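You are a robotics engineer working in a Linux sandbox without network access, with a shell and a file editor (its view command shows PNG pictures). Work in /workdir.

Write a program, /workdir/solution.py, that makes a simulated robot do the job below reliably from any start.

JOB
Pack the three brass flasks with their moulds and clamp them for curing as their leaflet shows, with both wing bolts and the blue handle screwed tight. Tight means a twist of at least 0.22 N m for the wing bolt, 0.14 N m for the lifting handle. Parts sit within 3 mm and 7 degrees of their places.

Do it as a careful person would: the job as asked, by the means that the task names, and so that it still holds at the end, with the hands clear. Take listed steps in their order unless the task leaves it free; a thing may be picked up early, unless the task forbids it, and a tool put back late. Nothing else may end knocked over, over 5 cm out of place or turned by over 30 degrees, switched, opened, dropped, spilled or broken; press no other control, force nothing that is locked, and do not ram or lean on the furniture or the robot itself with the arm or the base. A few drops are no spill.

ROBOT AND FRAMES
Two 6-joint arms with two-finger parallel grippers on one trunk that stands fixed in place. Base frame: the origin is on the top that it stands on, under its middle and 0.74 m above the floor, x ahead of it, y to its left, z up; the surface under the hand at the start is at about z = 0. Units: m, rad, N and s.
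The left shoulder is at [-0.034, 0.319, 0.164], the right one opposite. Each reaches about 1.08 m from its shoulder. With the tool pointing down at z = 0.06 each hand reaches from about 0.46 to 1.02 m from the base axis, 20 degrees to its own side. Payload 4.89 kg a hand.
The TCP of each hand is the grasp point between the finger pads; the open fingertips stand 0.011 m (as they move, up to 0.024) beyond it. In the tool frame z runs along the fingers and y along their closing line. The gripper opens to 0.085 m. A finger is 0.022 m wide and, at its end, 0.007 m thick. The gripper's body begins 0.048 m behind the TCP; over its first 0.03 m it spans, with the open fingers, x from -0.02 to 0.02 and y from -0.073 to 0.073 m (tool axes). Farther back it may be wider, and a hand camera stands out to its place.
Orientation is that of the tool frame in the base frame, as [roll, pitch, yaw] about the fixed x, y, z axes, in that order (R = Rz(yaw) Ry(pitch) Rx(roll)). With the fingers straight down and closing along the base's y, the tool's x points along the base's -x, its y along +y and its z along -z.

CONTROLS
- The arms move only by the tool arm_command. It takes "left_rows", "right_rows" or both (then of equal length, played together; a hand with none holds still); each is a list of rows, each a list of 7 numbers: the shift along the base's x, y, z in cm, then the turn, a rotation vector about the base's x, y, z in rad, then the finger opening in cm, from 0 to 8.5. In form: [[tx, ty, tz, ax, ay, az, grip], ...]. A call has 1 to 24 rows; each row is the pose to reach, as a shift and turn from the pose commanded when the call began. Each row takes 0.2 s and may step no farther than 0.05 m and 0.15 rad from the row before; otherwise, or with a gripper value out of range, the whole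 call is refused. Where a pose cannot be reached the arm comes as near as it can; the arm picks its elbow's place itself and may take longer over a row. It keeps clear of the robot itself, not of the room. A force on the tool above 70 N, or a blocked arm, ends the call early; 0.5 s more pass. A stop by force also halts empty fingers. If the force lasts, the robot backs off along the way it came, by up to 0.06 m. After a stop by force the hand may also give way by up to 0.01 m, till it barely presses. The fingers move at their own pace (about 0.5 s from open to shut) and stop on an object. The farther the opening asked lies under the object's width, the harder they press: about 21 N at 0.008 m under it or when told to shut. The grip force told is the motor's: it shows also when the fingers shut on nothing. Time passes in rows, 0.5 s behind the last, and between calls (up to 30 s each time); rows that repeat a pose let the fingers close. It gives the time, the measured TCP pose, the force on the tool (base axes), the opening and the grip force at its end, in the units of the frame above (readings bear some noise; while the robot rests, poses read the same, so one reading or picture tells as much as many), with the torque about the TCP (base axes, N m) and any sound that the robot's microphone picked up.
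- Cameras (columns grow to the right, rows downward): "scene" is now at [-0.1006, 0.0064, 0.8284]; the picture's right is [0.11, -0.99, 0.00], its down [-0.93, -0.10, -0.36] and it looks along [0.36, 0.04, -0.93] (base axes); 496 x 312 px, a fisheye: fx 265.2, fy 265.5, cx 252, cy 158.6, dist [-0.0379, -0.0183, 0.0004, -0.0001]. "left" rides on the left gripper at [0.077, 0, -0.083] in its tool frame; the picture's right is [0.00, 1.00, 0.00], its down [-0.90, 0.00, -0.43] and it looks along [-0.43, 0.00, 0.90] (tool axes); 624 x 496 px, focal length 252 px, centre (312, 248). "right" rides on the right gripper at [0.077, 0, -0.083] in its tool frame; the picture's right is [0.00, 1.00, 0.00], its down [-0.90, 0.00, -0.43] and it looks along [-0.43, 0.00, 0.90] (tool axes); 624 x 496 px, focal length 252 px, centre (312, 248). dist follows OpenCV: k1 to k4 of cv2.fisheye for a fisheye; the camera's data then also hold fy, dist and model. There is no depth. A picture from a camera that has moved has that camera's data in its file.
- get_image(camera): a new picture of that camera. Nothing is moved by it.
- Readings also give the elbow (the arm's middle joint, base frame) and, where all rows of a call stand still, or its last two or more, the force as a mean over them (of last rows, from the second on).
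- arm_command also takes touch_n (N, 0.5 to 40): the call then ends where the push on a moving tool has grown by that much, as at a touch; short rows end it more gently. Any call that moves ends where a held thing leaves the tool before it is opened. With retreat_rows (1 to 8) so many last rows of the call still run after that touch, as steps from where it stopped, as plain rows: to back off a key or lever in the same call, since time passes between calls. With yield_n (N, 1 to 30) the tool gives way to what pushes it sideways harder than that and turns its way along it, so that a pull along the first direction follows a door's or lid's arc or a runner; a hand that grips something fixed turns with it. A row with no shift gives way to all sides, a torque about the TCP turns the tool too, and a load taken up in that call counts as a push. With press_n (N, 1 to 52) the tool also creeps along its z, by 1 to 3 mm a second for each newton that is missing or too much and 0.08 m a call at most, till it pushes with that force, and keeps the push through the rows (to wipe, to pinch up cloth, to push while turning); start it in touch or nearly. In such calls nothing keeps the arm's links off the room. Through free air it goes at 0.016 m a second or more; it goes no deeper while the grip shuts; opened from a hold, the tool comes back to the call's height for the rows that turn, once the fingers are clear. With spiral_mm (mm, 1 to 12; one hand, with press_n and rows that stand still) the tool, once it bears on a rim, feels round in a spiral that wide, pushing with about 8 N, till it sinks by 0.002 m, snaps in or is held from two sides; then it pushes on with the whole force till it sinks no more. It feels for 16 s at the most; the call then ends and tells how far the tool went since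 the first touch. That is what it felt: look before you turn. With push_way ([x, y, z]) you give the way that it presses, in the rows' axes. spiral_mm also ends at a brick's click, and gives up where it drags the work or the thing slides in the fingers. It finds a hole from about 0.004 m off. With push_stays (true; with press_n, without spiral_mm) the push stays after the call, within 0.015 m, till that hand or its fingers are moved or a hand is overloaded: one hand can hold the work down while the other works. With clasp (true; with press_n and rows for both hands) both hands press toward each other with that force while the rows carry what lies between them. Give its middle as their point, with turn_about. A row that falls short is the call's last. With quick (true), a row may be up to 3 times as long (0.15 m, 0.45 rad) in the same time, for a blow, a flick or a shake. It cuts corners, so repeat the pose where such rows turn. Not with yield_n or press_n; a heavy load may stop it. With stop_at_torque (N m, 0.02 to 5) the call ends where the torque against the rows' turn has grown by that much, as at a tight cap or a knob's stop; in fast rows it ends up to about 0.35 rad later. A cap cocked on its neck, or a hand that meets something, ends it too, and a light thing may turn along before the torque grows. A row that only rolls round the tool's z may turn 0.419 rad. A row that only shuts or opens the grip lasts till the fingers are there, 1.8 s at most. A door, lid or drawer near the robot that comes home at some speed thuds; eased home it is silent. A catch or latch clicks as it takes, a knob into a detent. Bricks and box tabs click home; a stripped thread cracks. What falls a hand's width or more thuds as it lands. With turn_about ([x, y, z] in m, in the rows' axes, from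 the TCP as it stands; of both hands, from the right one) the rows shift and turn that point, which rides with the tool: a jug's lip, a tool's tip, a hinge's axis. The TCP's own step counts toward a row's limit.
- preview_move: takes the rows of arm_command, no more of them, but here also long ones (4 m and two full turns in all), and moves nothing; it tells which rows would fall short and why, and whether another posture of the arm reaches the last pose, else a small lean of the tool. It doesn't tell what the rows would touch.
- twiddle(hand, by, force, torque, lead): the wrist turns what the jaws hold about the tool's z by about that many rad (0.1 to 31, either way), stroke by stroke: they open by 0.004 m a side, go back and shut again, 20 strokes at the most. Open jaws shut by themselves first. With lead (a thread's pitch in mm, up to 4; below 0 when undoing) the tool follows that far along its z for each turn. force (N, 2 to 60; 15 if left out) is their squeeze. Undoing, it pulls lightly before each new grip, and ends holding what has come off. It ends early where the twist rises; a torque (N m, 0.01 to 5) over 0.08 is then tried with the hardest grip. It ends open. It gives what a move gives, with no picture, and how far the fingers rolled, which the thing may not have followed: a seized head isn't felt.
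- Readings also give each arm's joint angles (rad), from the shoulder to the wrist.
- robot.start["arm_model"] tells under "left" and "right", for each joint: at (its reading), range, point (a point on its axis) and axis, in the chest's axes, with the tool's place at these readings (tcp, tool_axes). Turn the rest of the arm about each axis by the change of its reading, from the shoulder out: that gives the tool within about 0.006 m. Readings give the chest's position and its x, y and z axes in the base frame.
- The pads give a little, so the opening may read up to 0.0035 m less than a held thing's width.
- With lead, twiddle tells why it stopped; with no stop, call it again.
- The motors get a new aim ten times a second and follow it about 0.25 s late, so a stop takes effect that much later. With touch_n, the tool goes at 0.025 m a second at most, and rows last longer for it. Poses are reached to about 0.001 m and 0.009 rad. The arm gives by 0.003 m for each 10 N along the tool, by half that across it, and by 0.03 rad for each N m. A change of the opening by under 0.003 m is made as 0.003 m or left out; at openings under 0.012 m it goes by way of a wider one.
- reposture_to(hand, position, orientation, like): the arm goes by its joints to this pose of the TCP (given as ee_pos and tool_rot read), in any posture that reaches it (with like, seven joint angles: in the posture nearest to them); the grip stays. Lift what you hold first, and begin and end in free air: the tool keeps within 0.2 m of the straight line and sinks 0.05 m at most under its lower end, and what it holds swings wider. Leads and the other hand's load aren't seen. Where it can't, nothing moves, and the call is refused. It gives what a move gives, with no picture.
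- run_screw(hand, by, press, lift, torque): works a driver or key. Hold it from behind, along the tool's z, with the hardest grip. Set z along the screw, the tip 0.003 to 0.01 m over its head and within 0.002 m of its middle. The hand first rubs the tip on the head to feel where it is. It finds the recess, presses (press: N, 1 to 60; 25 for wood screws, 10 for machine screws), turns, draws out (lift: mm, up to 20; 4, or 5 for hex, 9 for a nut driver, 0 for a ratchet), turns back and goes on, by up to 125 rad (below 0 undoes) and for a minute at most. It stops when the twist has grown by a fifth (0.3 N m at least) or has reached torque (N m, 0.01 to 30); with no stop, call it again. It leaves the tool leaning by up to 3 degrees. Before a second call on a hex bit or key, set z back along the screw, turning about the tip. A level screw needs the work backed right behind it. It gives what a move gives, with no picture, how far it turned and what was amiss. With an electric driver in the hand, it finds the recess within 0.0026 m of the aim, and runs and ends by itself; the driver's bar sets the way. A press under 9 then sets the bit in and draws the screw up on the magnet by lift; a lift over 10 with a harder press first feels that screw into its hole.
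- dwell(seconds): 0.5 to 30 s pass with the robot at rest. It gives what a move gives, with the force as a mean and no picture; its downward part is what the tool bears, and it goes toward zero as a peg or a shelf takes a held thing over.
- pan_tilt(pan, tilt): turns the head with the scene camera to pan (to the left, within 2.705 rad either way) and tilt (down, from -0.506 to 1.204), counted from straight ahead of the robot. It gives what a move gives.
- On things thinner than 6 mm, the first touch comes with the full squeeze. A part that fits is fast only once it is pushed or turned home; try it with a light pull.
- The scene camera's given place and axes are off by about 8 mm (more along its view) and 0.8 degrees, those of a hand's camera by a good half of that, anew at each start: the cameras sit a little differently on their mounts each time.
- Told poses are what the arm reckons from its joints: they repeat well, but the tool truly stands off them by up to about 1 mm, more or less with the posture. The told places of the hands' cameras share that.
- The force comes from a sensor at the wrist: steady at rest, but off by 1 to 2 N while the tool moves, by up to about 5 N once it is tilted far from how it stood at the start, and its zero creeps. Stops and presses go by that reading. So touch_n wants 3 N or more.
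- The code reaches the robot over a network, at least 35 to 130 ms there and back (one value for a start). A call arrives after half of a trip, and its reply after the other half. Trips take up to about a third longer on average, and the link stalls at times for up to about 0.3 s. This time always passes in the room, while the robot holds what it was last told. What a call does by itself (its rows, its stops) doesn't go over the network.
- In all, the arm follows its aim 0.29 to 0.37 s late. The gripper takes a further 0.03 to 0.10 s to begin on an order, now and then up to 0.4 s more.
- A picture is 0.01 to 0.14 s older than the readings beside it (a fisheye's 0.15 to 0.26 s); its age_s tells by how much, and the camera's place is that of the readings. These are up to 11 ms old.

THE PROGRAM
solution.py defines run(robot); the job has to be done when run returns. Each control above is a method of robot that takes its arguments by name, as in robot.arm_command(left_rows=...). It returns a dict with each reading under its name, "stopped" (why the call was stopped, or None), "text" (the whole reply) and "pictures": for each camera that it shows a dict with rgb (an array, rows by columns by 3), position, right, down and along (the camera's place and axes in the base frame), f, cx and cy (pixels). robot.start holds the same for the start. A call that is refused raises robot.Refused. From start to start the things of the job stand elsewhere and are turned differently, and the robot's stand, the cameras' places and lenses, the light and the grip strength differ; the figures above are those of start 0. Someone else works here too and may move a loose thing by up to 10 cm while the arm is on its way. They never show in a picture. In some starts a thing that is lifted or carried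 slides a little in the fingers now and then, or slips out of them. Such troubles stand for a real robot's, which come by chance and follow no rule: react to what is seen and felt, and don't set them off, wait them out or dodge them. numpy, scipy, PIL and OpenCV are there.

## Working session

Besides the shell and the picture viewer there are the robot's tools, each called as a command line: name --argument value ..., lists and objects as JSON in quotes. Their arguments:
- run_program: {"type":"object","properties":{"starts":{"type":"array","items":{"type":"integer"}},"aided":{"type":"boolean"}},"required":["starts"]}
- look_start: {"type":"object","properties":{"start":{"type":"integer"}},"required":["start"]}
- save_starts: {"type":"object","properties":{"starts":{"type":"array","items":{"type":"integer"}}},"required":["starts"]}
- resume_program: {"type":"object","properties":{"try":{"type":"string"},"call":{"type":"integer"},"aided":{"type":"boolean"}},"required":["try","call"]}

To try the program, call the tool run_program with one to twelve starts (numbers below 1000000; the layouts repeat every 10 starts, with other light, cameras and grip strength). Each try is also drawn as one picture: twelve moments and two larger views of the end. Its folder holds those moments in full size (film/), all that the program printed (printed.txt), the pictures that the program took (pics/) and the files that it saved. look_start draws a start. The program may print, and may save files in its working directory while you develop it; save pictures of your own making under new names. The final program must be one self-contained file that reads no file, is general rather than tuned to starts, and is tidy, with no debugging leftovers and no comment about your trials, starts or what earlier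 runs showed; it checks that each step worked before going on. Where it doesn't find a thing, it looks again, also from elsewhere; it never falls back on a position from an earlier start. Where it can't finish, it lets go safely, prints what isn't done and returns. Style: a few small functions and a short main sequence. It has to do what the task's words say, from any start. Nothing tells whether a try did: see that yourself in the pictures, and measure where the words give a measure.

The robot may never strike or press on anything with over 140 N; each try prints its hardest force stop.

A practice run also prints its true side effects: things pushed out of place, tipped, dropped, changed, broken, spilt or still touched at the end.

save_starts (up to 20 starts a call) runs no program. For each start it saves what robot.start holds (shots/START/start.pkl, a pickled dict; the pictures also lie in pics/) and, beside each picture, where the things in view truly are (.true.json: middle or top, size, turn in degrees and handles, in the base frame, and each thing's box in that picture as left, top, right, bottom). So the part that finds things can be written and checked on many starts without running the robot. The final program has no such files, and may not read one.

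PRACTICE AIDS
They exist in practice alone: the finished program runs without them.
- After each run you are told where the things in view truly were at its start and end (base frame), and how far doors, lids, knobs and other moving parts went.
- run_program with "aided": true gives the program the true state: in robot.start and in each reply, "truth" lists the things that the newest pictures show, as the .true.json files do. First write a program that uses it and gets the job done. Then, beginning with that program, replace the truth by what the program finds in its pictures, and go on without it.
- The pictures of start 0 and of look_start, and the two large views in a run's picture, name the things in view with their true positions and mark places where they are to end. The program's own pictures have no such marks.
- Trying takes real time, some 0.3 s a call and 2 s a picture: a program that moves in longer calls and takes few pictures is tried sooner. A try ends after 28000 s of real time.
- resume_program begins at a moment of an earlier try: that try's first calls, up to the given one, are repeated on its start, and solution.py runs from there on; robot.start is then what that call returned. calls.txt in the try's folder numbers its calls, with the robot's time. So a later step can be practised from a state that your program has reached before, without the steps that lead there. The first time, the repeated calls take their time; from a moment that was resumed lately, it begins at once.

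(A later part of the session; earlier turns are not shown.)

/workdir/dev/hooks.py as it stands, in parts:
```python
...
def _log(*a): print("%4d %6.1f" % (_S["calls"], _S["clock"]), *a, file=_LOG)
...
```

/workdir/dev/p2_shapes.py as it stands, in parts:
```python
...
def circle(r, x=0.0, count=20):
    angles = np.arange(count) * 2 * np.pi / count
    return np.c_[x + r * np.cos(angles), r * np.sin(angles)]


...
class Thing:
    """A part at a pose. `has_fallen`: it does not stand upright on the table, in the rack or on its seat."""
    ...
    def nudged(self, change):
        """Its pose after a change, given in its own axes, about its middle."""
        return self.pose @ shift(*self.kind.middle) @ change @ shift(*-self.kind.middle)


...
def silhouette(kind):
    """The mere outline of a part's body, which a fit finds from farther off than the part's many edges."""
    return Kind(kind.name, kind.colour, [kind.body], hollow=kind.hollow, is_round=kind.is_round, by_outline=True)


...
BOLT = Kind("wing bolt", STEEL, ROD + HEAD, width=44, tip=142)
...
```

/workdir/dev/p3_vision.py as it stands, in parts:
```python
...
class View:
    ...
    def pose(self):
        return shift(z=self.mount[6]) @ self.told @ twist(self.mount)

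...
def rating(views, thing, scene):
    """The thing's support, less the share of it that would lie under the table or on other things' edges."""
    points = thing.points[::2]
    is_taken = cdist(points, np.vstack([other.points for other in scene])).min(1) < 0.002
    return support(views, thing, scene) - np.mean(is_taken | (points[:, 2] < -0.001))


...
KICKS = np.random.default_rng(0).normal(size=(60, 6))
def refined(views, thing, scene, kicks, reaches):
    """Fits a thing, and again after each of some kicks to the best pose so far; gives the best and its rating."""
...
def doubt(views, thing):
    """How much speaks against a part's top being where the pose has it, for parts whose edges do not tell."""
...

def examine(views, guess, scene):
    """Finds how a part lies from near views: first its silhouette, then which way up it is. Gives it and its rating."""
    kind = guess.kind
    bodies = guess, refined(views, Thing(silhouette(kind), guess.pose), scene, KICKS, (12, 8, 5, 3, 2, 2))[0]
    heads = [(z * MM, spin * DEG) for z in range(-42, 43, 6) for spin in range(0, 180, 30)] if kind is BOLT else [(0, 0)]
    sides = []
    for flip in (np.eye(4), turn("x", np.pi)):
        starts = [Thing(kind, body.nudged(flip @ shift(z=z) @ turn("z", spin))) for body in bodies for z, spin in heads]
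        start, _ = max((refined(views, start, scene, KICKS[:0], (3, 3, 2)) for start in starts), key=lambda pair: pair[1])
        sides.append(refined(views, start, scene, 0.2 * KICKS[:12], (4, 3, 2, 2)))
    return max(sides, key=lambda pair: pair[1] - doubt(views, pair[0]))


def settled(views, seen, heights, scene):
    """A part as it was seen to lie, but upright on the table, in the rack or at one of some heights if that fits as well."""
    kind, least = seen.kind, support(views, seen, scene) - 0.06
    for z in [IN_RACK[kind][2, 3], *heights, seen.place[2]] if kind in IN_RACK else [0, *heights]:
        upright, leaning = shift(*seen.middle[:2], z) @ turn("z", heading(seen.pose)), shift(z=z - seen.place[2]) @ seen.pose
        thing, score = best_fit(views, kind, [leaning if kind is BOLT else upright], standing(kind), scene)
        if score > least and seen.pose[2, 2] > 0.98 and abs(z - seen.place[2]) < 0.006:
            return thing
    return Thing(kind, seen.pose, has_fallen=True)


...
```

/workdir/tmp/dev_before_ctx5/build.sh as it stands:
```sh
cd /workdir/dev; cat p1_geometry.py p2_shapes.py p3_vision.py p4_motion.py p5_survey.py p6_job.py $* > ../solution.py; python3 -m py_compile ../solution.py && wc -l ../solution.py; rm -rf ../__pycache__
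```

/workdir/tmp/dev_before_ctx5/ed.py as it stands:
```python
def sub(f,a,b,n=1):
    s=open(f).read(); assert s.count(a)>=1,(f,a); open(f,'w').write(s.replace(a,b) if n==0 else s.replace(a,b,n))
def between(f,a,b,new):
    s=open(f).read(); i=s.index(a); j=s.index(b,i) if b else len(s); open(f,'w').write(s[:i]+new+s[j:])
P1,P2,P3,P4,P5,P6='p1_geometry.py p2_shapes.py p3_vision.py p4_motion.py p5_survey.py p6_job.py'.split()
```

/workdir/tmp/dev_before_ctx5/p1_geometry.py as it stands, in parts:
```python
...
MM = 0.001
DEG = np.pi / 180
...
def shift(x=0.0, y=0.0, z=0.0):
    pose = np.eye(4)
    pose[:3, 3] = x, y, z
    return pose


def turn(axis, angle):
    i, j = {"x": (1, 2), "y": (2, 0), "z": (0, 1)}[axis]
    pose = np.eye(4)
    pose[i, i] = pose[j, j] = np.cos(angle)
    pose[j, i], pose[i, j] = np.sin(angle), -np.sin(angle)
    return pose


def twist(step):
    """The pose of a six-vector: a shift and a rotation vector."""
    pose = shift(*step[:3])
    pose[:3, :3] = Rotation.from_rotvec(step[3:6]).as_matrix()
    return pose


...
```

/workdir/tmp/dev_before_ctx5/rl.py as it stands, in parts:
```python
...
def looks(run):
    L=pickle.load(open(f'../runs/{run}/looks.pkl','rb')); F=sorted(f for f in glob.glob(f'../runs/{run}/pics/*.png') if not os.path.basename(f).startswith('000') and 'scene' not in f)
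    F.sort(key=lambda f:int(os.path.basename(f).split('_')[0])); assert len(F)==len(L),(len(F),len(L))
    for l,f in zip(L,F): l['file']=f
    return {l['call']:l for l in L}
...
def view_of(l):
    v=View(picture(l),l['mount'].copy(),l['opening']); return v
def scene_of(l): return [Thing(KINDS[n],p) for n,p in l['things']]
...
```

```bash
cd /workdir/dev; cat p6_job.py
```

```text
# ---------------------------------------------------------------- choosing a grip

# How far over its seat a bolt that is held by its shaft is let go.
LET_SLIDE = 0.045
SPINS = [turn("z", k * 30 * DEG) for k in range(12)]
# `spin` turns the part's frame so that it looks the same; `pose` is the tool's in that frame.
Grip = collections.namedtuple("Grip", "cost spin pose width opening aside")
Plan = collections.namedtuple("Plan", "cost arm grip goal")


def symmetries(kind):
    return SPINS[::1 if kind.is_round else 6]


def grip_at(width, tip, tilt=0.0):
    """The tool's pose with the fingers' lowest corner at the height `tip` and, if tilted, near the origin."""
    half = 0.011
    tips = shift(-np.clip(2.5 * half * np.sin(tilt), -0.0075, 0.0075), 0, tip + half * abs(np.sin(tilt)))
    return tips @ pointing_down(0, tilt) @ shift(z=-fingertip(width))


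def grip_on(kind, tilt=0.0):
    """The tool's pose in the frame of a part that stands upright."""
    return grip_at(kind.width, kind.tip, tilt)


@functools.cache
def grips(kind):
    """Ways to take a part that stands upright, plainest first."""
    shifts = [(x, z) for x in ((0, 12, -12) if kind in (*FLASK, PLATE) else [0])
              for z in {LOWER: (0, 6), UPPER: (0, 6), BOLT: [-6]}.get(kind, [0])]
    asides = [0] if kind in IN_RACK else (0, 35, -35)
    tilts = range(0 if kind is BOLT else -48, 49, 8)
    ways = [Grip(abs(tilt) / 12 + abs(x) / 4 + abs(z) / 2 + (9 - play) / 1.5 + abs(aside) / 10, spin,
                 shift(x * MM, 0, z * MM) @ grip_on(kind, tilt * DEG), kind.width, kind.width + play * MM, aside * MM)
            for tilt, (x, z), play, aside, spin in itertools.product(tilts, shifts, (9, 5), asides, symmetries(kind))]
    return sorted(ways, key=lambda grip: grip.cost)


def holds(thing):
    """Ways to take a part that has fallen, across its body, plainest first; a bolt is best held where it balances."""
    kind, is_rod, ways = thing.kind, thing.kind.is_round or thing.kind is BOLT, []
    level = turn("z", np.arctan2(thing.pose[2, 1], thing.pose[2, 0]) * is_rod)
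    middle, axis = shift(*kind.middle) @ shift(z=0.033 * (kind is BOLT)), np.eye(3)[2 * is_rod]
    for side, along in itertools.product(SPINS[::3], {BOLT: (0, 12, -20, -40, -60)}.get(kind, (0, 8, -8))):
        width, spin = np.ptp(kind.body @ side[:3, 1]), level @ side if is_rod else np.eye(4)
        up = (thing.pose @ level @ side)[2]
        frame = inv(spin) @ middle @ shift(*along * MM * axis) @ level @ side @ turn("y", np.arctan2(up[0], up[2]))
        if width < 0.07 and abs(up[1]) < 0.5:
            ways += [Grip(abs(tilt) / 24 + 12 * abs(up[1]) + abs(along) / 6 + (8 - depth) / 2 + (13 - play) / 2, spin,
                          frame @ grip_at(width, -depth * MM, tilt * DEG), width, width + play * MM, 0.0)
                     for tilt, depth, play in itertools.product(range(-60, 61, 6), (8, 6, 4, 2), (13, 9, 5))]
    return sorted(ways, key=lambda grip: grip.cost)


def is_downward(tool):
    return tool[2, 2] < -0.45 and abs(tool[2, 1]) < 0.5


def approach(pose, aside=0.0, height=RISE):
    """The tool's poses on its way up from a grip: straight at first, then also along the fingers' closing line."""
    shares = np.linspace(0, 1, 4 + int(height / 0.06))
    return [pose] + [shift(z=0.02 + share * (height - 0.02)) @ pose @ shift(y=share * aside) for share in shares]


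def headroom(bench, goal):
    """How far over its goal a part is carried: clear of the stack, on which only the screws may stand higher."""
    top = max(part.points[:, 2].max() for part in bench.packed if part.kind not in IN_RACK)
    return max(RISE, top + 0.022 - goal[2, 3]) if norm((goal[:3, 3] - bench.packed[0].place)[:2]) < 0.07 else RISE


def best_plan(bench, thing, goals, extra=()):
    """The way to take a thing to one of some goals that leaves the most room; or None. Flat parts keep their way round."""
    kind, best = thing.kind, Plan(np.inf, None, None, None)
    lift, heights = headroom(bench, thing.pose), [headroom(bench, goal) for goal in goals]
    may_turn = kind.is_round or kind is BOLT or thing.has_fallen
    for arm, handicap in ((bench.left, 0.0), (bench.right, 12.0)):
        space, after = (Space(scene, arm, REST[bench.other(arm).side], extra) for scene in (bench, bench.without(thing)))
        for grip in holds(thing) if thing.has_fallen else grips(kind):
            if grip.cost + handicap >= best.cost:
                break
            pose, hand = thing.pose @ grip.spin, hand_spheres(grip.opening)
            ends = [(goal, height) for goal, height in zip(goals, heights)
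                    if is_downward(goal @ grip.pose) and (may_turn or pose[:3, 0] @ goal[:3, 0] > 0)]
            path = approach(pose @ grip.pose, grip.aside, lift)
            cost = grip.cost + handicap + 0.3 * norm(offset(arm.aim, path[0])[3:]) + space.pinch_at(path, hand) if ends else np.inf
            loaded = holding(Thing(kind, inv(grip.pose)), grip.width)
            if cost < best.cost and space.has_exit(path[-1], hand) and after.has_exit(path[-1], loaded):
                for goal, height in ends:
                    end = approach(goal @ grip.pose, height=height)
                    total = cost + 0.3 * norm(offset(path[0], end[0])[3:])
                    total += after.pinch_at(end, hand_spheres(max(grip.width, kind.width) + PLAY)) if total < best.cost else 0
                    if total < best.cost and after.pinch_at(end[-1:], loaded) < np.inf:
                        best = Plan(total, arm, grip, goal)
    return best if best.arm else None


def plan_to(bench, thing, seat, extra=()):
    """A plan to bring a part to its seat. Once fallen, a flat part has none, and a bolt is let go well over its seat."""
    if thing.has_fallen and not thing.kind.is_round:
        return best_plan(bench, thing, [shift(z=LET_SLIDE) @ seat @ spin for spin in SPINS]) if thing.kind is BOLT else None
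    return best_plan(bench, thing, [seat @ spin for spin in symmetries(thing.kind)], extra)


def hardship(bench, thing):
    """The cost of taking a thing once the flasks stand at their full height."""
    base = bench.packed[0]
    plan = plan_to(bench, thing, base.pose @ shift(z=0.15), [planes_of(prism(OCTAGON, 0, 143)) @ inv(base.pose)])
    return plan.cost if plan else np.inf


def free_spots(bench, points, room, near):
    """Poses on the table, nearest first, at which some points keep that much room from all things."""
    base = bench.packed[0]
    spots = [shift(*base.place[:2] + [x, y]) @ turn("z", heading(base.pose))
             for x in np.arange(-0.16, 0.17, 0.02) for y in np.arange(-0.24, 0.21, 0.02)]
    return sorted((spot for spot in spots if bench.gap(apply(spot, points)) > room),
                  key=lambda spot: norm(spot[:2, 3] - near[:2]))


def plan_aside(bench, thing):
    """A plan to lay a fallen part on a free spot: upright, else so that it topples upright, else to be turned later."""
    kind = thing.kind
    radius = norm(kind.points - kind.middle, axis=1).max()
    spots = free_spots(bench.without(thing), np.zeros((1, 3)), radius + 0.025, bench.packed[0].place + [0.1, 0.06, 0])[:60:4]
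    for tilt in {SPRING: (0, 90), HANDLE: (90, 180), BOLT: [90]}.get(kind, (0, 30, 55, 70, 90, 180)):
        attitudes = [resting(kind, turn("y", tilt * DEG) @ side) for side in SPINS[:12 if tilt else 1:3]]
        if plan := best_plan(bench, thing, [spot @ spin @ attitude for spot in spots for spin in SPINS[::6] for attitude in attitudes]):
            return plan


def best_slide(bench, thing, goal):
    """An arm and a path that slide a part, with the shut fingers in its hollow, to where it can be gripped; or None."""
    clear, costs = bench.without(thing), {}
    for length, (x, y) in itertools.product((0.04, 0.06, 0.08), circle(1, count=12)):
        way = np.array([x, y, 0]) * length
        if min(clear.gap(thing.points + share * way) for share in (0.3, 0.6, 1, 1.2)) > 0.008:
            if plan := plan_to(clear, Thing(thing.kind, shift(*way) @ thing.pose), goal):
                costs[tuple(way + 0.012 * unit(way))] = plan.cost + 100 * length
    spaces = {arm: Space(clear, arm, REST[bench.other(arm).side]) for arm in bench.arms}
    for way, arm, tilt, spin in itertools.product(sorted(costs, key=costs.get), spaces, (0, 15, -15, 30, -30), SPINS):
        start = shift(z=0.005) @ thing.pose @ spin @ grip_on(thing.kind, tilt * DEG)
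        path = [*approach(start)[::-1], *approach(shift(*way) @ start)]
        if spaces[arm].pinch_at(path, hand_spheres(0)) < 5 and spaces[arm].has_exit(path[0], hand_spheres(0)):
            return arm, path


# ---------------------------------------------------------------- taking and placing

# The least slide in the fingers that the camera tells for sure.
LEAST_SLIP = 0.0019
# How far over its seat a part that goes into a hole is taken to stand on the rim, and how far it may stay over it.
ON_RIM, SEATED = {HANDLE: 0.001, SPRING: 0.003, BOLT: 0.003}, {SPRING: 0.003, BOLT: 0.003}


def refit(views, parts, scene, least):
    """Corrects the poses of parts that move as one from near views, which have to bear them out."""
    kind, pose, others = as_one(parts), parts[0].pose, [thing for thing in scene if thing not in parts]
    turns = [moved(pose, np.r_[0, 0, 0, yaw * DEG * UP]) @ inv(pose) for yaw in ([0] if kind.is_round else (0, 3.5, -3.5))]
    whole, score = best_fit(views, kind, turns, standing(parts[0].kind), others)
    if score < (0.75 if kind.by_outline and not parts[0].has_fallen else least):
        raise Failed(f"the {kind.name} is not where it should be")
    for part in parts:
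        part.pose = whole.pose @ part.pose


def topping(bench):
    """The plate and what lies on it; till that is packed, all that is packed."""
    first = max(k for k, part in enumerate(bench.packed) if part.kind in (BASE, PLATE))
    return [part for part in bench.packed[first:] if part.kind is not BOLT]


def refit_stack(views, bench, *covers):
    refit(views, topping(bench), [*bench.packed, *covers], 0.3)


def straddle(arm, kind, pose):
    """Comes down to a pose with the open fingers on both sides of a part."""
    for stage in (shift(z=0.02) @ pose, pose):
        if arm.line(stage, touch_n=8) and arm.pose[2, 3] - pose[2, 3] > 0.002:
            raise Failed(f"the fingers met something beside the {kind.name}")


def ungrasp(arm, aside=0.0):
    arm.open()
    arm.follow(approach(arm.aim, aside)[1:])


def clear_of_feet(thing):
    """The shift that draws a part out from under the overhang at the foot of either arm."""
    ways = (thing.points[:, None, :2] - FEET[:, :2]).reshape(-1, 2)
    way = ways[norm(ways, axis=1).argmin()]
    return shift(*unit(way) * max(OVERHANG - norm(way), 0))


def take(bench, thing, plan):
    """Looks at a thing from just above, grips it and lifts it."""
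    arm, grip = plan.arm, plan.grip
    rest(bench, bench.other(arm))
    arm.opening = grip.opening
    travel(bench, arm, approach(thing.pose @ grip.spin @ grip.pose, grip.aside)[-1])
    bench.unsure.add(thing)
    refit([arm.look()], [thing], bench.things, 0.4 if thing.has_fallen else 0.5)
    thing.pose = thing.pose @ grip.spin
    straddle(arm, thing.kind, thing.pose @ grip.pose)
    arm.close(grip.width)
    bench.things.remove(thing)
    away = clear_of_feet(thing)
    thing.pose, arm.load, arm.source = away @ thing.pose, Thing(thing.kind, inv(grip.pose)), (thing, grip.aside)
    arm.follow(approach(away @ arm.aim, grip.aside, headroom(bench, thing.pose)))


def bear_down(arm, pose):
    """Lowers the load till it bears, feeling for the hole if it has one; gives by how much it stays over the pose."""
    bears = arm.line(shift(z=-0.006) @ pose, touch_n=8)
    for search in ({}, {"spiral_mm": 4}):
        if arm.pose[2, 3] - pose[2, 3] > ON_RIM.get(arm.load.kind, np.inf):
            arm.press(**search)
    return arm.pose[2, 3] - pose[2, 3] if bears else np.inf


def release(bench, arm, goal, aside=0.0):
    """Lets go of the load at its goal; gives the thing."""
    thing = arm.source[0]
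    thing.pose, thing.has_fallen = goal, goal[2, 2] < 0.98
    bench.things.append(thing)
    ungrasp(arm, aside)
    return thing


def lay_down(bench, arm, goal, aside=0.0):
    path = approach(goal @ inv(arm.load.pose), aside)
    travel(bench, arm, path[-1])
    if aside:
        arm.follow(path[:0:-1])
    bear_down(arm, path[0])
    release(bench, arm, goal, aside)


def draw_out(bench, arm, path):
    """Sets the shut fingers into a part, as deep as they go, and slides it along."""
    rest(bench, bench.other(arm))
    arm.opening = 0.0
    travel(bench, arm, path[0])
    arm.line(path[4], touch_n=5)
    arm.line(shift(*(path[5] - path[4])[:3, 3]) @ arm.aim, touch_n=15)
    arm.follow(approach(arm.aim))


def take_one(bench, kind, seat):
    """Lifts a part of a kind, first one that has fallen, lies on the stack or would be hemmed in by it; gives the plan."""
    things = bench.loose(kind)
    if len(things) > 1 and kind in FLASK:
        things.sort(key=lambda thing: -hardship(bench, thing))
    for thing in sorted(things, key=lambda thing: (not thing.has_fallen, norm((thing.place - seat[:3, 3])[:2]) > 0.03)):
        if plan := plan_to(bench, thing, seat):
            take(bench, thing, plan)
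            return plan
        if thing.has_fallen and (plan := plan_aside(bench, thing)):
            take(bench, thing, plan)
            lay_down(bench, plan.arm, plan.goal)
            raise Failed(f"the fallen {kind.name} had to be laid down anew")
    for thing in things:
        if kind in FLASK and (slide := best_slide(bench, thing, seat)):
            bench.unsure.add(thing)
            draw_out(bench, *slide)
            raise Failed(f"the {kind.name} had to be slid out of a cramped place")
    raise NoWay(f"there is no room to take the {kind.name}")


def slipped(tool, load, shifts, drops, swings):
    """Poses that a load may have got into by sliding along the pads (mm), down them (mm) and swinging (degrees)."""
    pinch = tool @ shift(z=fingertip(load.kind.width) - 0.008)
    return [shift(z=-z * MM) @ pinch @ shift(x * MM) @ turn("y", swing * DEG) @ inv(pinch) @ tool @ load.pose
            for x, z, swing in itertools.product(shifts, drops, swings)]


def slid_down(view, kind, pose):
    """The pose to which a load has clearly slid down between the fingers; else the pose given."""
    slid, _ = best_fit([view], kind, [shift(z=-z * MM) @ pose for z in (0, 3, 6, 9)], SLID, [])
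    drop = pose[2, 3] - slid.place[2]
    return shift(z=-drop) @ pose if drop > LEAST_SLIP else pose


def sight_spring(view, load):
    spring, score = best_fit([view], SPRING, [slid_down(view, SPRING, view.tool @ load.pose)], AS_GRIPPED, [])
    if score < 0.3:
        raise Failed("the spring has shifted in the fingers")
    load.pose = inv(view.tool) @ spring.pose


def sight_load(view, load):
    """Measures how a load lies in the fingers: as it was gripped, unless it has clearly slipped."""
    gripped = view.tool @ load.pose
< truncated lines 297-321 >
...e; the plate ties the two views together."""
    bolt = own.tool @ arm.load.pose
    (aside,) = views_from(bench, bench.other(arm), side_vantages(arm), 1)
    rest(bench, bench.other(arm))
    refit_stack([own], bench, Thing(BOLT, bolt))
    plate, _ = best_fit([aside], as_one(topping(bench)), [np.eye(4)], UPRIGHT, [])
    aside.told = inv(plate.pose) @ aside.told
    shaft, score = best_fit([aside], BOLT_SHAFT, slipped(own.tool, arm.load, [0], [0], range(-21, 22, 3)), SWUNG, [])
    if score < 0.45:
        raise Failed("the wing bolt has shifted in the fingers")
    fit([own, aside], [shaft], SWUNG, reaches=(3, 3, 2, 2))
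    arm.load.pose = inv(own.tool) @ slid_down(own, BOLT_HEAD, shaft.pose)


def hover(bench, arm, goal):
    """Brings the load over its goal and gives a view. The plate would hide the stack, so it is held to one side."""
    over, asides = shift(z=headroom(bench, goal)) @ goal, (0.05, -0.05) if arm.load.kind is PLATE else (0,)
    return views_from(bench, arm, [over @ shift(y=aside) @ inv(arm.load.pose) for aside in asides], 1)[0]


def sight(bench, arm, goal):
    """Brings the load over its goal, and measures both it and the stack."""
    view, load = hover(bench, arm, goal), arm.load
    if load.kind is BOLT:
        with contextlib.suppress(NoWay):
            sight_bolt(bench, arm, view)
    else:
        (sight_spring if load.kind is SPRING else sight_load)(view, load)
    refit_stack([view], bench, Thing(load.kind, view.tool @ load.pose))


def has_taken_hold(arm, weight):
    """Tells by a light pull whether a screw is in its thread."""
    pull = np.array([0, 0, 0.005, 0, 0, 0])
    arm.play([pull] * 3)
    is_fast = arm.read("force")[2] < weight - 1.5
    arm.play([-pull])
    return is_fast


def is_held_by_shaft(arm):
    return arm.load.kind is BOLT and arm.gripping < BOLT.width


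def set_down(bench, arm, goal):
    """Lowers the load to its goal, and tells whether it bears there. A bolt draws the plate into line on its way."""
    kind, pose = arm.load.kind, goal @ inv(arm.load.pose)
    entry = shift(*collar_near(bench, goal[:3, 3]) - goal[:2, 3]) @ pose if kind is BOLT else pose
    arm.line(shift(z=headroom(bench, goal) - 0.008) @ entry)
    weight = arm.read("force")[2]
    if is_held_by_shaft(arm):
        return not arm.line(entry, touch_n=6)
    if kind is BOLT:
        if arm.line(shift(z=0.014) @ entry, touch_n=6):
            return False
        arm.line(shift(z=0.01) @ pose)
    height = bear_down(arm, pose)
    return height < SEATED.get(kind, 0.0018) or kind in IN_RACK and height < 0.012 and has_taken_hold(arm, weight)


def drift(pose, base):
    """The shift and turn that would bring a pose squarely over the base's."""
    return np.r_[(base - pose)[:2, 3], 0, 0, 0, (heading(base) - heading(pose) + np.pi / 2) % np.pi - np.pi / 2]


def seat_for(carrier, z, x, base):
    """A part's pose on its carrier; flask parts use the play between them to keep the stack over the base."""
    pose = carrier.pose @ shift(x * MM, 0, z * MM)
    play = np.array([0.7 * MM] * 3 + [1.0 * DEG] * 3) * (carrier.kind not in (BASE, PLATE))
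    return moved(pose, np.clip(0.6 * drift(pose, base.pose), -play, play))


def sits(thing, seat, tolerance=0.003):
    miss = norm(thing.points.mean(0) - Thing(thing.kind, seat).points.mean(0))
    skew = 0.0 if thing.kind.is_round or thing.kind is BOLT else np.sin(heading(thing.pose) - heading(seat))
    return miss < tolerance and max(norm(thing.pose[:2, 2]), abs(skew)) < np.sin(4 * DEG)


def leave(bench, arm, goal):
    """Lets go of the load on the stack; gives it as it is seen to lie."""
    thing, views = release(bench, arm, goal), [arm.look()]
    if thing.kind is not PLATE:
        refit_stack(views, bench, thing)
    refit(views, [thing], bench.things, 0.4)
    return thing


def let_slide(bench, arm, seat):
    """Lets a bolt that is threaded through the plate sink between the opening fingers; how it lands has to be seen."""
    arm.opening = BOLT.width + PLAY
    release(bench, arm, seat)
    raise Failed("the wing bolt had to be let slide down")


def insert(bench, kind, seat):
    """Takes a part and lowers it into its seat, a little aside if it catches; gives it as it lies there."""
    plan = take_one(bench, kind, seat())
    arm, spin = plan.arm, inv(seat()) @ plan.goal
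    for aside in [(0, 0), (0, 0), *circle(0.0012, count=4)]:
        sight(bench, arm, seat() @ spin)
        above = arm.aim
        if set_down(bench, arm, seat() @ spin @ shift(*aside)):
            return let_slide(bench, arm, seat()) if is_held_by_shaft(arm) else leave(bench, arm, seat() @ spin)
        arm.line(shift(z=above[2, 3] - arm.aim[2, 3]) @ arm.aim)
    raise Failed(f"the {kind.name} does not go into its place")


def install(bench, kind, carrier, z, x=0):
    """Sees to it that a part of a kind sits on its carrier, z mm up and x mm along."""
    seat = functools.partial(seat_for, carrier, z, x, bench.packed[0])
    for part in bench.packed:
        if part.kind is kind and norm(part.place - seat()[:3, 3]) < 0.02:
            return part
    bench.next_seat = seat()
    thing = next((thing for thing in bench.loose(kind) if sits(thing, seat())), None) or insert(bench, kind, seat)
    if not sits(thing, seat(), 0.006 if kind is BOLT else 0.003):
        raise Failed(f"the {kind.name} lies askew")
    bench.packed.append(thing)
    bench.unsure.clear()
    return thing


def make_room(bench, plate):
    """Moves the plate away in good time if the stack would come to stand in the way of taking it."""
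    if plate.place[2] < 0.005 and not plate.has_fallen and hardship(bench, plate) > 5:
        for spot in free_spots(bench, PLATE.points, 0.028, plate.place):
            if hardship(bench, Thing(PLATE, spot)) < 4 and (plan := plan_to(bench, plate, spot)):
                arm = plan.arm
                take(bench, plate, plan)
                sight_load(hover(bench, arm, plan.goal), arm.load)
                set_down(bench, arm, plan.goal)
                release(bench, arm, plan.goal)
                refit([arm.look()], [plate], bench.things, 0.5)
                return bench.unsure.clear()


# ---------------------------------------------------------------- screwing

# The half turns that a screw runs freely, and how fast the twist may rise after them (N m a rad).
FREE_RUN, STIFFNESS = {HANDLE: 7, BOLT: 10}, 0.58
# The push (N) on the handle that keeps the loose stack from turning along, in the free run and after it.
LIGHT_PUSH, FIRM_PUSH = 10, 28
# The torques aimed at (N m): what is asked for, the thread's friction and a margin.
SNUG, TIGHT = 0.14, {HANDLE: 0.22, BOLT: 0.32}
# How far the hand follows the sideways drag of a screw that it turns off centre (m a N).
CENTRING = 0.00012


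def half_turn_start(space, thing):
    """The tool's first pose of the half turn over a screw that has the most room; or None."""
    options, hand = [(np.inf, None)], hand_spheres(thing.kind.width + PLAY)
    for spin in SPINS:
        start = shift(*thing.place) @ spin @ grip_on(thing.kind)
        poses = [start @ turn("z", angle) for angle in np.linspace(-0.2, np.pi + 0.2, 9)]
        pinch = space.pinch_at([shift(z=RISE) @ start, *poses], hand)
        if pinch < np.inf:
            options.append((pinch + abs(inverse(space.side, start)[5] + np.pi / 2), start))
    return min(options, key=lambda option: option[0])[1]


def find_screw(view, thing):
    """Corrects the pose of a screw's head, however it is turned, from a view from just above."""
    head = BOLT_HEAD if thing.kind is BOLT else thing.kind
    upright = shift(*apply(thing.pose, thing.kind.tip * UP)[:2], thing.place[2])
    seen, score = best_fit([view], head, [upright @ turn("z", yaw) for yaw in np.arange(0, np.pi, 15 * DEG)], UPRIGHT, [])
    if score < 0.35:
        raise Failed(f"the {thing.kind.name} is not where it should be")
    thing.pose = seen.pose


def reach_screw(bench, thing):
    """Straddles a screw with the arm that has room to turn it; gives the arm and the turn that is left."""
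    for arm in bench.arms:
        start = half_turn_start(Space(bench, arm, REST[bench.other(arm).side]), thing)
        if start is not None:
            rest(bench, bench.other(arm))
            arm.opening = thing.kind.width + PLAY
            travel(bench, arm, shift(z=RISE) @ start)
            find_screw(arm.look(), thing)
            lead = 0.0 if thing.kind.is_round else (heading(start) - heading(thing.pose)) % np.pi
            arm.roll(lead)
            straddle(arm, thing.kind, shift(*thing.place[:2] - start[:2, 3]) @ start @ turn("z", lead))
            return arm, np.pi - lead
    raise NoWay(f"there is no room to turn the {thing.kind.name}")


def stroke(arm, kind, angle, torque, runs_free):
    """Grips, turns in portions too small to overdo the torque, and lets go; tells whether the torque was reached."""
    idle, lack = arm.read("ft_torque")[2], 0.0
    arm.close(kind.width)
    if kind is HANDLE:
        arm.push(LIGHT_PUSH if runs_free else FIRM_PUSH)
    while angle > 0 and lack >= 0:
        portion = angle if runs_free else min(angle, (lack + 0.03) / STIFFNESS)
        arm.roll(portion, -PITCH * portion / (2 * np.pi))
        angle, lack = angle - portion, torque + idle - arm.read("ft_torque")[2]
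    drag = arm.read("force")
    arm.open()
    arm.line(shift(*CENTRING * (drag - arm.read("force"))[:2]) @ arm.aim)
    return lack < 0 and not runs_free


def tighten(bench, thing, torque):
    """Screws a thing down by half turns till it takes the torque."""
    if bench.torques[thing] >= torque:
        return
    arm, angle = reach_screw(bench, thing)
    for _ in range(18):
        bench.strokes[thing] += 1
        tight = stroke(arm, thing.kind, angle, torque, bench.strokes[thing] <= FREE_RUN[thing.kind])
        thing.pose = arm.aim @ inv(grip_on(thing.kind))
        if tight:
            bench.torques[thing] = torque
            return ungrasp(arm)
        arm.roll(-np.pi)
        angle = np.pi
    raise Failed(f"the {thing.kind.name} does not come tight")


def square_up(bench, plate, handle):
    """Screwing the handle in twists the plate; this brings it back over the base, by the handle."""
    base = bench.packed[0]
    for _ in range(4):
        views = views_of_stack(bench, 3)
        refit(views, [base], bench.things, 0.3)
        refit_stack(views, bench)
        way = drift(plate.pose, base.pose)
        if norm(way[:3]) < 0.0015 and abs(way[5]) < 1.2 * DEG:
            return
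        arm, _ = reach_screw(bench, handle)
        arm.close(HANDLE.width)
        arm.play([way / 2, way])
        ungrasp(arm)
        move = moved(plate.pose, way) @ inv(plate.pose)
        for part in topping(bench):
            part.pose = move @ part.pose


# ---------------------------------------------------------------- the job

def put_back(bench, arm):
    """Returns the load to where it was taken from, or else to the nearest free spot."""
    space, (thing, aside) = Space(bench, arm), arm.source
    spots = [(spot @ spin, 0.0) for spot in free_spots(bench, thing.kind.points, 0.028, thing.place) for spin in SPINS[::3]]
    for pose, aside in [(thing.pose, aside), *spots]:
        path = approach(pose @ inv(arm.load.pose), aside)
        if space.pinch_at(path, hand_spheres(arm.opening)) < np.inf and space.has_exit(path[-1], arm.hand):
            return lay_down(bench, arm, pose, aside)
    raise NoWay(f"there is no room to put the {thing.kind.name} down")


def rise_clear(bench, arm):
    """Rises straight up till the hand, with its load, has a way on."""
    for _ in range(6):
        if not Space(bench, arm).has_exit(arm.aim, arm.hand):
            arm.line(shift(z=0.025) @ arm.aim)


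def let_go(bench):
    """Puts back what is held, opens the fingers and frees the hands."""
    for arm in bench.arms:
        if arm.load:
            rise_clear(bench, arm)
            put_back(bench, arm)
        arm.open()
        rise_clear(bench, arm)


def recover(bench):
    """Lets go, and finds anew the stack and each part that is not surely where it was."""
    let_go(bench)
    rest(bench, bench.left)
    views = views_from(bench, bench.left, OVERVIEW)
    find_stack(bench, views)
    views += views_of_stack(bench, 3)
    refit_stack(views[-3:], bench)
    movable = [thing for thing in bench.things if thing.kind is SPRING or thing.kind is not RACK and thing not in bench.packed]
    bench.unsure |= {thing for thing in movable if not is_still_there(bench, views, thing)}
    bench.packed = [part for part in bench.packed if part not in bench.unsure]
    for thing in bench.unsure.copy():
        bench.things = [*bench.without(thing).things, find_again(bench, thing, views)]
        bench.unsure.remove(thing)
        bench.room[-1] = fence(bench)


def pack_and_clamp(bench):
    """The leaflet's steps, passing over those that are done; heights are in mm over the part below."""
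    for plate in bench.loose(PLATE):
        make_room(bench, plate)
    top = base = bench.packed[0]
    for mould in MOULDS:
        lower = install(bench, LOWER, top, 11 if top is base else 9.05)
        install(bench, mould, lower, 7)
        upper = install(bench, UPPER, lower, 19)
        top = install(bench, LID, upper, 15)
    plate = install(bench, PLATE, top, 9.05)
    for x in POSTS:
        install(bench, SPRING, plate, 15, x)
    handle = install(bench, HANDLE, plate, 11.8)
    tighten(bench, handle, TIGHT[HANDLE])
    if missing(bench.packed).count(BOLT) == 2:
        square_up(bench, plate, handle)
    first, second = [install(bench, BOLT, base, 58, x) for x in POSTS]
    for bolt, torque in ((first, SNUG), (second, TIGHT[BOLT]), (first, TIGHT[BOLT])):
        tighten(bench, bolt, torque)
    for arm in bench.arms:
        rest(bench, arm)


def persist(bench):
    """Does the job; after a mishap it looks round and takes it up again, as long as it gets on."""
    mishaps = collections.Counter()
    while max(mishaps.values(), default=0) < 8:
        try:
            if mishaps:
                recover(bench)
            return pack_and_clamp(bench)
        except Failed as mishap:
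            print(f"Looking again: {mishap}.")
            mishaps[len(bench.packed)] += 1
    raise Failed("too many mishaps in one step")


def undone(bench):
    """What is still to be done, in words."""
    to_place = [kind.name for kind in missing(bench.packed) if kind is not BASE]
    to_tighten = [part.kind.name for part in bench.packed if bench.torques[part] < TIGHT.get(part.kind, 0)]
    return f"Not in place: {', '.join(to_place) or 'nothing'}. In place but not tight: {', '.join(to_tighten) or 'nothing'}."


def run(robot):
    bench = Bench(robot)
    try:
        survey(bench)
        persist(bench)
        print("Done.")
    except (Failed, robot.Refused) as reason:
        with contextlib.suppress(Failed, robot.Refused):
            let_go(bench)
        print(f"Stopped: {reason}. {undone(bench)}")
```

```bash
cd /workdir/dev; mkdir -p old/e40; cp p*.py old/e40/; cat > e41.py <<'EOF'
from ed import *
between(P3,'def examine(views, guess, scene):','def settled(','''def variants(guess, body):
    """Poses from which to fit a part, given its silhouette's; a bolt's wings may be anywhere, and it may lean in its hole."""
    if guess.kind is not BOLT:
        return [guess.pose, body.pose]
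    leaning = [guess.nudged(twist([-0.03 * y, 0.03 * x, 0.004, x, y, 0])) for x, y in circle(4 * DEG, count=8)]
    shafts = [guess.pose, *leaning, *(body.nudged(shift(z=z * MM)) for z in range(-42, 43, 6))]
    return [shaft @ turn("z", spin * DEG) for shaft in shafts for spin in range(0, 180, 30)]


def examine(views, guess, scene):
    """Finds how a part lies from near views: first its silhouette, then which way up it is. Gives it and its rating."""
    kind, sides = guess.kind, []
    body, _ = refined(views, Thing(silhouette(kind), guess.pose), scene, KICKS, (12, 8, 5, 3, 2, 2))
    for flip in (np.eye(4), turn("x", np.pi)):
        starts = [Thing(kind, Thing(kind, pose).nudged(flip)) for pose in variants(guess, body)]
        start, _ = max((refined(views, start, scene, KICKS[:0], (3, 3, 2)) for start in starts), key=lambda pair: pair[1])
        sides.append(refined(views, start, scene, 0.2 * KICKS[:12], (4, 3, 2, 2)))
    return max(sides, key=lambda pair: pair[1] - doubt(views, pair[0]))


''')
sub(P6,'''    except (Failed, robot.Refused) as reason:
        with contextlib.suppress(Failed, robot.Refused):''','''    except Exception as reason:
        with contextlib.suppress(Exception):''')
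EOF
python3 e41.py; grep -n "def nudged" -A6 p2_shapes.py; cat t80.py; cat hooks.py
```

```text
88:    def nudged(self, change):
89-        """Its pose after a change, given in its own axes, about its middle."""
90-        return self.pose @ shift(*self.kind.middle) @ change @ shift(*-self.kind.middle)
91-
92-
93-def as_one(things):
94-    """Several things as one rigid kind, whose frame is the base frame."""
from rl import *
import lib
def ex(views,guess,scene,R,n,sp):
    kind=guess.kind
    starts = [Thing(kind, guess.nudged(twist([*(-0.03*np.array([y,-x])),.004,x,y,0]) @ turn("z", spin*DEG))) for x,y in circle(4*DEG,count=n) for spin in range(0,180,sp)]
    rs=sorted((refined(views, start, scene, KICKS[:0], R) for start in starts), key=lambda pair: -pair[1])
    t,s=refined(views, rs[0][0], scene, .2 * KICKS[:12], (4,3,2,2))
    return [round(r[1],2) for r in rs[:5]],'%.2f z%.0f'%(s,t.place[2]*1000)
for run,ks,k0 in (('040_start14',(718,720,722,725),704),('040_start14',(847,849,851,854),833),('038_start14',(729,731,733,736),726)):
    L=looks(run); ks=[k for k in L if k<=ks[-1]][-4:]; near=[view_of(L[k]) for k in ks]; T=scene_of(L[k0]); bolt=T[-1]; scene=T[:-1]
    for R,n,sp in (((3,3,2),8,30),((5,4,3,2),8,30),((5,4,3,2),6,30),((5,4,3,2),8,15)):
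        t0=time.time(); print(run,R,n,sp,*ex(near,bolt,scene,R,n,sp),'%.0f'%(time.time()-t0),flush=True)


# ================================================================ development hooks
import pickle as _pk, traceback as _tb, base64 as _b64
np.set_printoptions(precision=1, suppress=True, linewidth=250)
_LOG, _LOOKS, _S = open("log.txt", "w", buffering=1), [], dict(calls=0, clock=0.0, truth=[], bench=None, step=0, skip=0, packed=[])
def _log(*a): print("%4d %6.1f" % (_S["calls"], _S["clock"]), *a, file=_LOG)
def _name(a): return a.kind.name if isinstance(a, Thing) else a.name if isinstance(a, Kind) else a.side if isinstance(a, Arm) else "%.3g" % a if isinstance(a, (int, float)) else ""
def _d(a, b): d = offset(a, b); return np.r_[d[:3] * 1000, d[3:] / DEG]
def _truth(thing):
    key = {"lower half": "lower", "upper half": "upper", "pressure plate": "plate", "wing bolt": "bolt"}.get(thing.kind.name, thing.kind.name.split()[-1])
    c = apply(thing.pose, np.array([0, 0, .013 if key == "mould" else thing.kind.points[:, 2].max() / 2]))
    T = [t for t in _S["truth"] if key in t["name"] and (key == "base" or "base" not in t["name"])]
    if not T: return ""
    t = min(T, key=lambda t: norm(np.array(t["centre"]) - c))
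    if norm(np.array(t["centre"]) - c) > .03: return ""
    return "err %s yaw %.1f tilt %s" % ((c - t["centre"]) * 1000, (heading(thing.pose) / DEG - t["yaw"] + 45) % 90 - 45, t.get("tilt"))
class _Robot:
    def __init__(s, r): s.r, s.start, s.Refused = r, r.start, r.Refused
    def __getattr__(s, n):
        def call(**k):
            r = getattr(s.r, n)(**k); _S["calls"] += 1; _S["clock"] = r.get("clock", _S["clock"])
            if n == "get_image" and r.get("truth"): _S["truth"] = r["truth"]["things"] if isinstance(r["truth"], dict) else r["truth"]
            if n == "arm_command":
                side = "left" if "left_rows" in k else "right"
                odd = [l[:260] for l in r["text"].splitlines() if not l.startswith(("clock", "left_", "right_", "chest", "head", "left joints", "right joints", "stopped", "truth"))]
                if odd or r["stopped"] and "as much as was asked" not in r["stopped"]: _log("   !", side, (r["stopped"] or "")[:200] * ("as much as was asked" not in (r["stopped"] or "")), odd, r[side + "_force"])
            return r
        return call
def _wrap(name, after=None, before=None):
    f = globals()[name]
    def g(*a, **k):
        b = before(*a) if before else None
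        try: r = f(*a, **k)
        except Failed as e:
            if after: _log(name, *map(_name, a), "FAILED", e)
            raise
        if after: _log(name, *[n for n in map(_name, a) if n], after(r, b, *a))
        return r
    globals()[name] = g
_look = Arm.look
def _lk(arm):
    v = _look(arm); b = _S["bench"]
    _LOOKS.append(dict(call=_S["calls"], side=arm.side, mount=arm.mount.copy(), opening=float(arm.read("grip_width")), tool=v.tool, aim=arm.aim, things=[(t.kind.name, t.pose) for t in b.things], packed=[b.things.index(t) for t in b.packed], load=arm.load and (arm.load.kind.name, arm.load.pose), truth=_S["truth"]))
    _pk.dump(_LOOKS, open("looks.pkl", "wb")); return v
Arm.look = _lk
_wrap("calibrate", lambda r, _, b, a, *v: a.mount * 1000)
_wrap("recognise", lambda r, _, v: "%d views, missing %s" % (len(v), [k.name for k in missing(r)]))
def _tl(t): return np.arccos(np.clip(t.pose[2, 2], -1, 1)) / DEG
_wrap("examine", lambda r, _, v, g, sc: "%d views %.2f at %s tilt %.0f %s" % (len(v), r[1], r[0].middle * 1000, _tl(r[0]), _truth(r[0])))
_wrap("find_again", lambda r, _, b, t, v: "from %s to %s tilt %.0f fallen %s %s" % (t.place * 1000, r.place * 1000, _tl(r), r.has_fallen, _truth(r)))
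_wrap("lay_down", lambda r, _, b, a, g, *x: "at %s tilt %.0f" % (g[:3, 3] * 1000, _tl(Thing(None, g))))
_wrap("take", lambda r, _, b, t, p: "%s cost %.1f tilt %.0f aside %.0f w %.4f g %.1f" % (p.arm.side, p.cost, np.arccos(-p.arm.aim[2, 2] * .9999) / DEG, p.grip.aside * 1000, p.arm.read("grip_width"), p.arm.read("grasp_force")))
def _mid(t, p): return p @ shift(*t.kind.points.mean(0))
_wrap("refit", lambda r, p, v, t, sc, *l: "%s+%d s %.2f moved %s %s" % (t[0].kind.name, len(t) - 1, support(v, Thing(as_one(t), np.eye(4)), [x for x in sc if x not in t]), _d(_mid(t[0], p), _mid(t[0], t[0].pose))[[0, 1, 5]], _truth(t[0])), lambda v, t, *a: t[0].pose)
_bf = best_fit
def best_fit(*a):
    r = _bf(*a); _S["fits"] = _S.get("fits", [])[-1:] + [r]; return r
_wrap("sight_load", lambda r, p, v, l: "s %.2f/%.2f slid %s (free %s) %s" % (*[f[1] for f in _S["fits"]], _d(np.eye(4), inv(p) @ l.pose)[:5], _d(np.eye(4), inv(v.tool @ p) @ _S["fits"][1][0].pose)[[0, 2, 4]], _truth(Thing(l.kind, v.tool @ l.pose))), lambda v, l: l.pose)
_wrap("sight_spring", lambda r, p, v, l: "s %.2f/%.2f slid %s %s" % (*[f[1] for f in _S["fits"]], _d(np.eye(4), inv(p) @ l.pose)[:5], _truth(Thing(l.kind, v.tool @ l.pose))), lambda v, l: l.pose)
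_wrap("has_taken_hold", lambda r, _, a, w: "%s" % r)
_wrap("set_down", lambda r, _, b, a, g: "%s miss %s F %s" % (r, a.load and _d(g, a.pose @ a.load.pose), a.read("force")))
_wrap("find_screw", lambda r, p, v, t: "s %.2f moved %s %s" % (_S["fits"][-1][1], _d(p, t.pose)[[0, 1, 5]], _truth(t)), lambda v, t: t.pose)
_wrap("insert", lambda r, _, b, k, seat: "on seat %s on base %s" % (_d(seat(), r.pose)[[0, 1, 5]], _d(b.packed[0].pose, r.pose)[[0, 1, 5]]), lambda b, k, seat: _save(b, k.name))
_roll = Arm.roll
def _rl(a, angle, *r, **k):
    _roll(a, angle, *r, **k)
    if angle > 0 and a.gripping: _S.setdefault("T", []).append("%.0f" % (a.read("ft_torque")[2] * 100)); _S["end"] = "at %s F %s w %.1f g %.0f" % (a.pose[:3, 3] * 1000, a.read("force"), a.read("grip_width") * 1000, a.read("grasp_force"))
Arm.roll = _rl
_wrap("stroke", lambda r, i, a, *_: "idle %.0f/%.0f %s %s" % (i * 100, a.read("ft_torque")[2] * 100, " ".join(_S.pop("T")), _S["end"]), lambda a, *_: a.read("ft_torque")[2])
def _yaws(b, arm):
    arm.look(); B = [t for t in _S["truth"] if "base" in t["name"]] or [dict(centre=b.packed[0].place, yaw=heading(b.packed[0].pose) / DEG)]; B = B[0]; p = np.array(B["centre"])
    return "base %.0f,%.0f " % tuple(p[:2] * 1000) + " ".join("%d:%.0f,%.0f/%.0f" % (round(t["centre"][2] * 1000), *((t["centre"] - p)[:2] * 1000), (t["yaw"] - B["yaw"] + 90) % 180 - 90) for t in sorted(_S["truth"], key=lambda t: t["centre"][2]) if norm(t["centre"][:2] - p[:2]) < .02 and "mould" not in t["name"] and "base" not in t["name"] and "handle" not in t["name"])
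_wrap("tighten", lambda r, n, b, *a: _yaws(b, b.left) if _S["truth"] and n < _S["calls"] else "", lambda b, t, q: (b.torques[t] < q and _save(b, "tighten"), _S["calls"])[1])
_wrap("square_up", lambda r, _, b, *a: _yaws(b, b.left) if _S["truth"] else "", lambda b, *a: _save(b, "square up"))
_wrap("put_back", lambda r, _, b, *a: "")
_wrap("recover", lambda r, _, b: [(t.kind.name[:5], (t.place * 1000).round().tolist(), round(np.arccos(min(t.pose[2, 2], 1)) / DEG)) for t in b.things if t not in b.packed and (t.pose[2, 2] < .999 or t.place[2] > .005)], lambda b: _save(b, "recover"))
def _save(b, what):
    _pk.dump(dict(things=[(t.kind.name, t.pose) for t in b.things], packed=[b.things.index(t) for t in b.packed], room=b.room, arms=[(x.mount, x.bias, x.aim, x.opening) for x in b.arms], work=[(b.strokes[t], b.torques[t]) for t in b.packed], seat=b.next_seat, edge=b.left_edge, fallen=[t.has_fallen for t in b.things], unsure=[(b.things.index(t) if t in b.things else -1, t.kind.name, t.pose) for t in b.unsure]), open("state%04d.pkl" % _S["calls"], "wb"))
    _log("==", what)
_init = Bench.__init__
def _bi(b, robot): _init(b, robot); _S["bench"] = b
Bench.__init__ = _bi
def _resume(blob, calls):
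    st = _pk.loads(_b64.b64decode(blob)); K = {k.name: k for k in [*KIT, BOLT, RACK]}
    def sv(b):
        b.things = [Thing(K[n], p) for n, p in st["things"]]; b.packed = [b.things[i] for i in st["packed"]]; b.room = st["room"]
        for x, (m, bias, aim, op) in zip(b.arms, st["arms"]): x.mount, x.aim, x.opening = m, aim, op; x.bias = bias if np.shape(bias) == (3,) else np.zeros(3)
        for t, (n, q) in zip(b.packed, st.get("work", [])): b.strokes[t], b.torques[t] = n, q
        if st.get("expected"): b.next_seat = st["expected"][1]; b.unsure = {Thing(K[n.name], shift(.3, 0, 0)) for n in missing(b.things)}
        else:
            b.next_seat, b.left_edge = st["seat"], st["edge"]; b.unsure = {b.things[i] if i >= 0 else Thing(K[n], p) for i, n, p in st["unsure"]}
            for t, f in zip(b.things, st["fallen"]): t.has_fallen = f
        b.first_views = [View(p, b.left.mount, WIDE) for p in [dict(p, rgb=cv2.imdecode(np.frombuffer(p["rgb"], "u1"), 1)) for p in st.get("pics", [])]]
        _S.update(calls=calls)
        if b.unsure:
            pc = pack_and_clamp
            def once(b): globals()["pack_and_clamp"] = pc; raise Failed("resumed")
            globals()["pack_and_clamp"] = once
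    globals()["survey"] = sv
_run = run
def run(robot):
    try: _run(_Robot(robot))
    except Exception: _log(_tb.format_exc()); raise
    finally: _log("end")
_play = Arm.play
def _pl(a, steps, **k):
    goal = moved(a.aim, steps[-1])
    try: return _play(a, steps, **k)
    except Failed as e:
        _log("   play failed:", e, "miss", _d(goal, a.pose), "F", a.read("force"), "at", a.pose[:3, 3] * 1000, "q", a.joints.round(2).tolist(), _S.pop("T", "")); raise
Arm.play = _pl
_wrap("sight_bolt", lambda r, p, b, a, v: "s %.2f change %s other %s %s" % (min(f[1] for f in _S["fits"]), _d(a.pose @ p, a.pose @ a.load.pose), b.other(a).side, _truth(Thing(BOLT, a.pose @ a.load.pose))), lambda b, a, v: a.load.pose)
_wrap("draw_out", lambda r, _, b, a, p: "%s from %s to %s" % (a.side, p[4][:3, 3] * 1000, p[5][:3, 3] * 1000))
```

```bash
cd /workdir/dev; cat >> hooks.py <<'EOF'
def _trace(name):
    f = globals()[name]
    def g(*a):
        try: return f(*a)
        except Failed: raise
        except Exception: _log("CRASH", _tb.format_exc()); raise
    globals()[name] = g
_trace("persist"); _trace("survey")
EOF
cat > t81.py <<'EOF'
from rl import *
import lib
for run,ks,k0 in (('040_start14',(718,720,722,725),704),('038_start14',(729,731,733,736),726)):
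    L=looks(run); ks=[k for k in L if k<=ks[-1]][-4:]; near=[view_of(L[k]) for k in ks]; T=scene_of(L[k0]); bolt=T[-1]; scene=T[:-1]
    t0=time.time(); t,s=examine(near,bolt,scene); print(run,s,t.place*1000,np.arccos(t.pose[2,2])/DEG,time.time()-t0)
    t0=time.time(); t,s=examine(near,T[-3],[x for x in T if x is not T[-3]]); print(T[-3].kind.name,s,t.place*1000,time.time()-t0)
EOF
bash build.sh; python3 t81.py; bash build.sh hooks.py
```

```text
1752 ../solution.py
040_start14 0.6007257579294358 [ 250.0757 -213.7301   62.5041] 4.74892180372297 20.0267174243927
handle 0.6692577177304049 [ 258.2205 -157.0564  149.2275] 4.1784961223602295
038_start14 0.601313191790227 [ 252.1015 -219.9554   62.1839] 3.9015059417844857 20.606025457382202
handle 0.6690330901759239 [ 258.3769 -156.2862  149.18  ] 4.027884006500244
1874 ../solution.py
```

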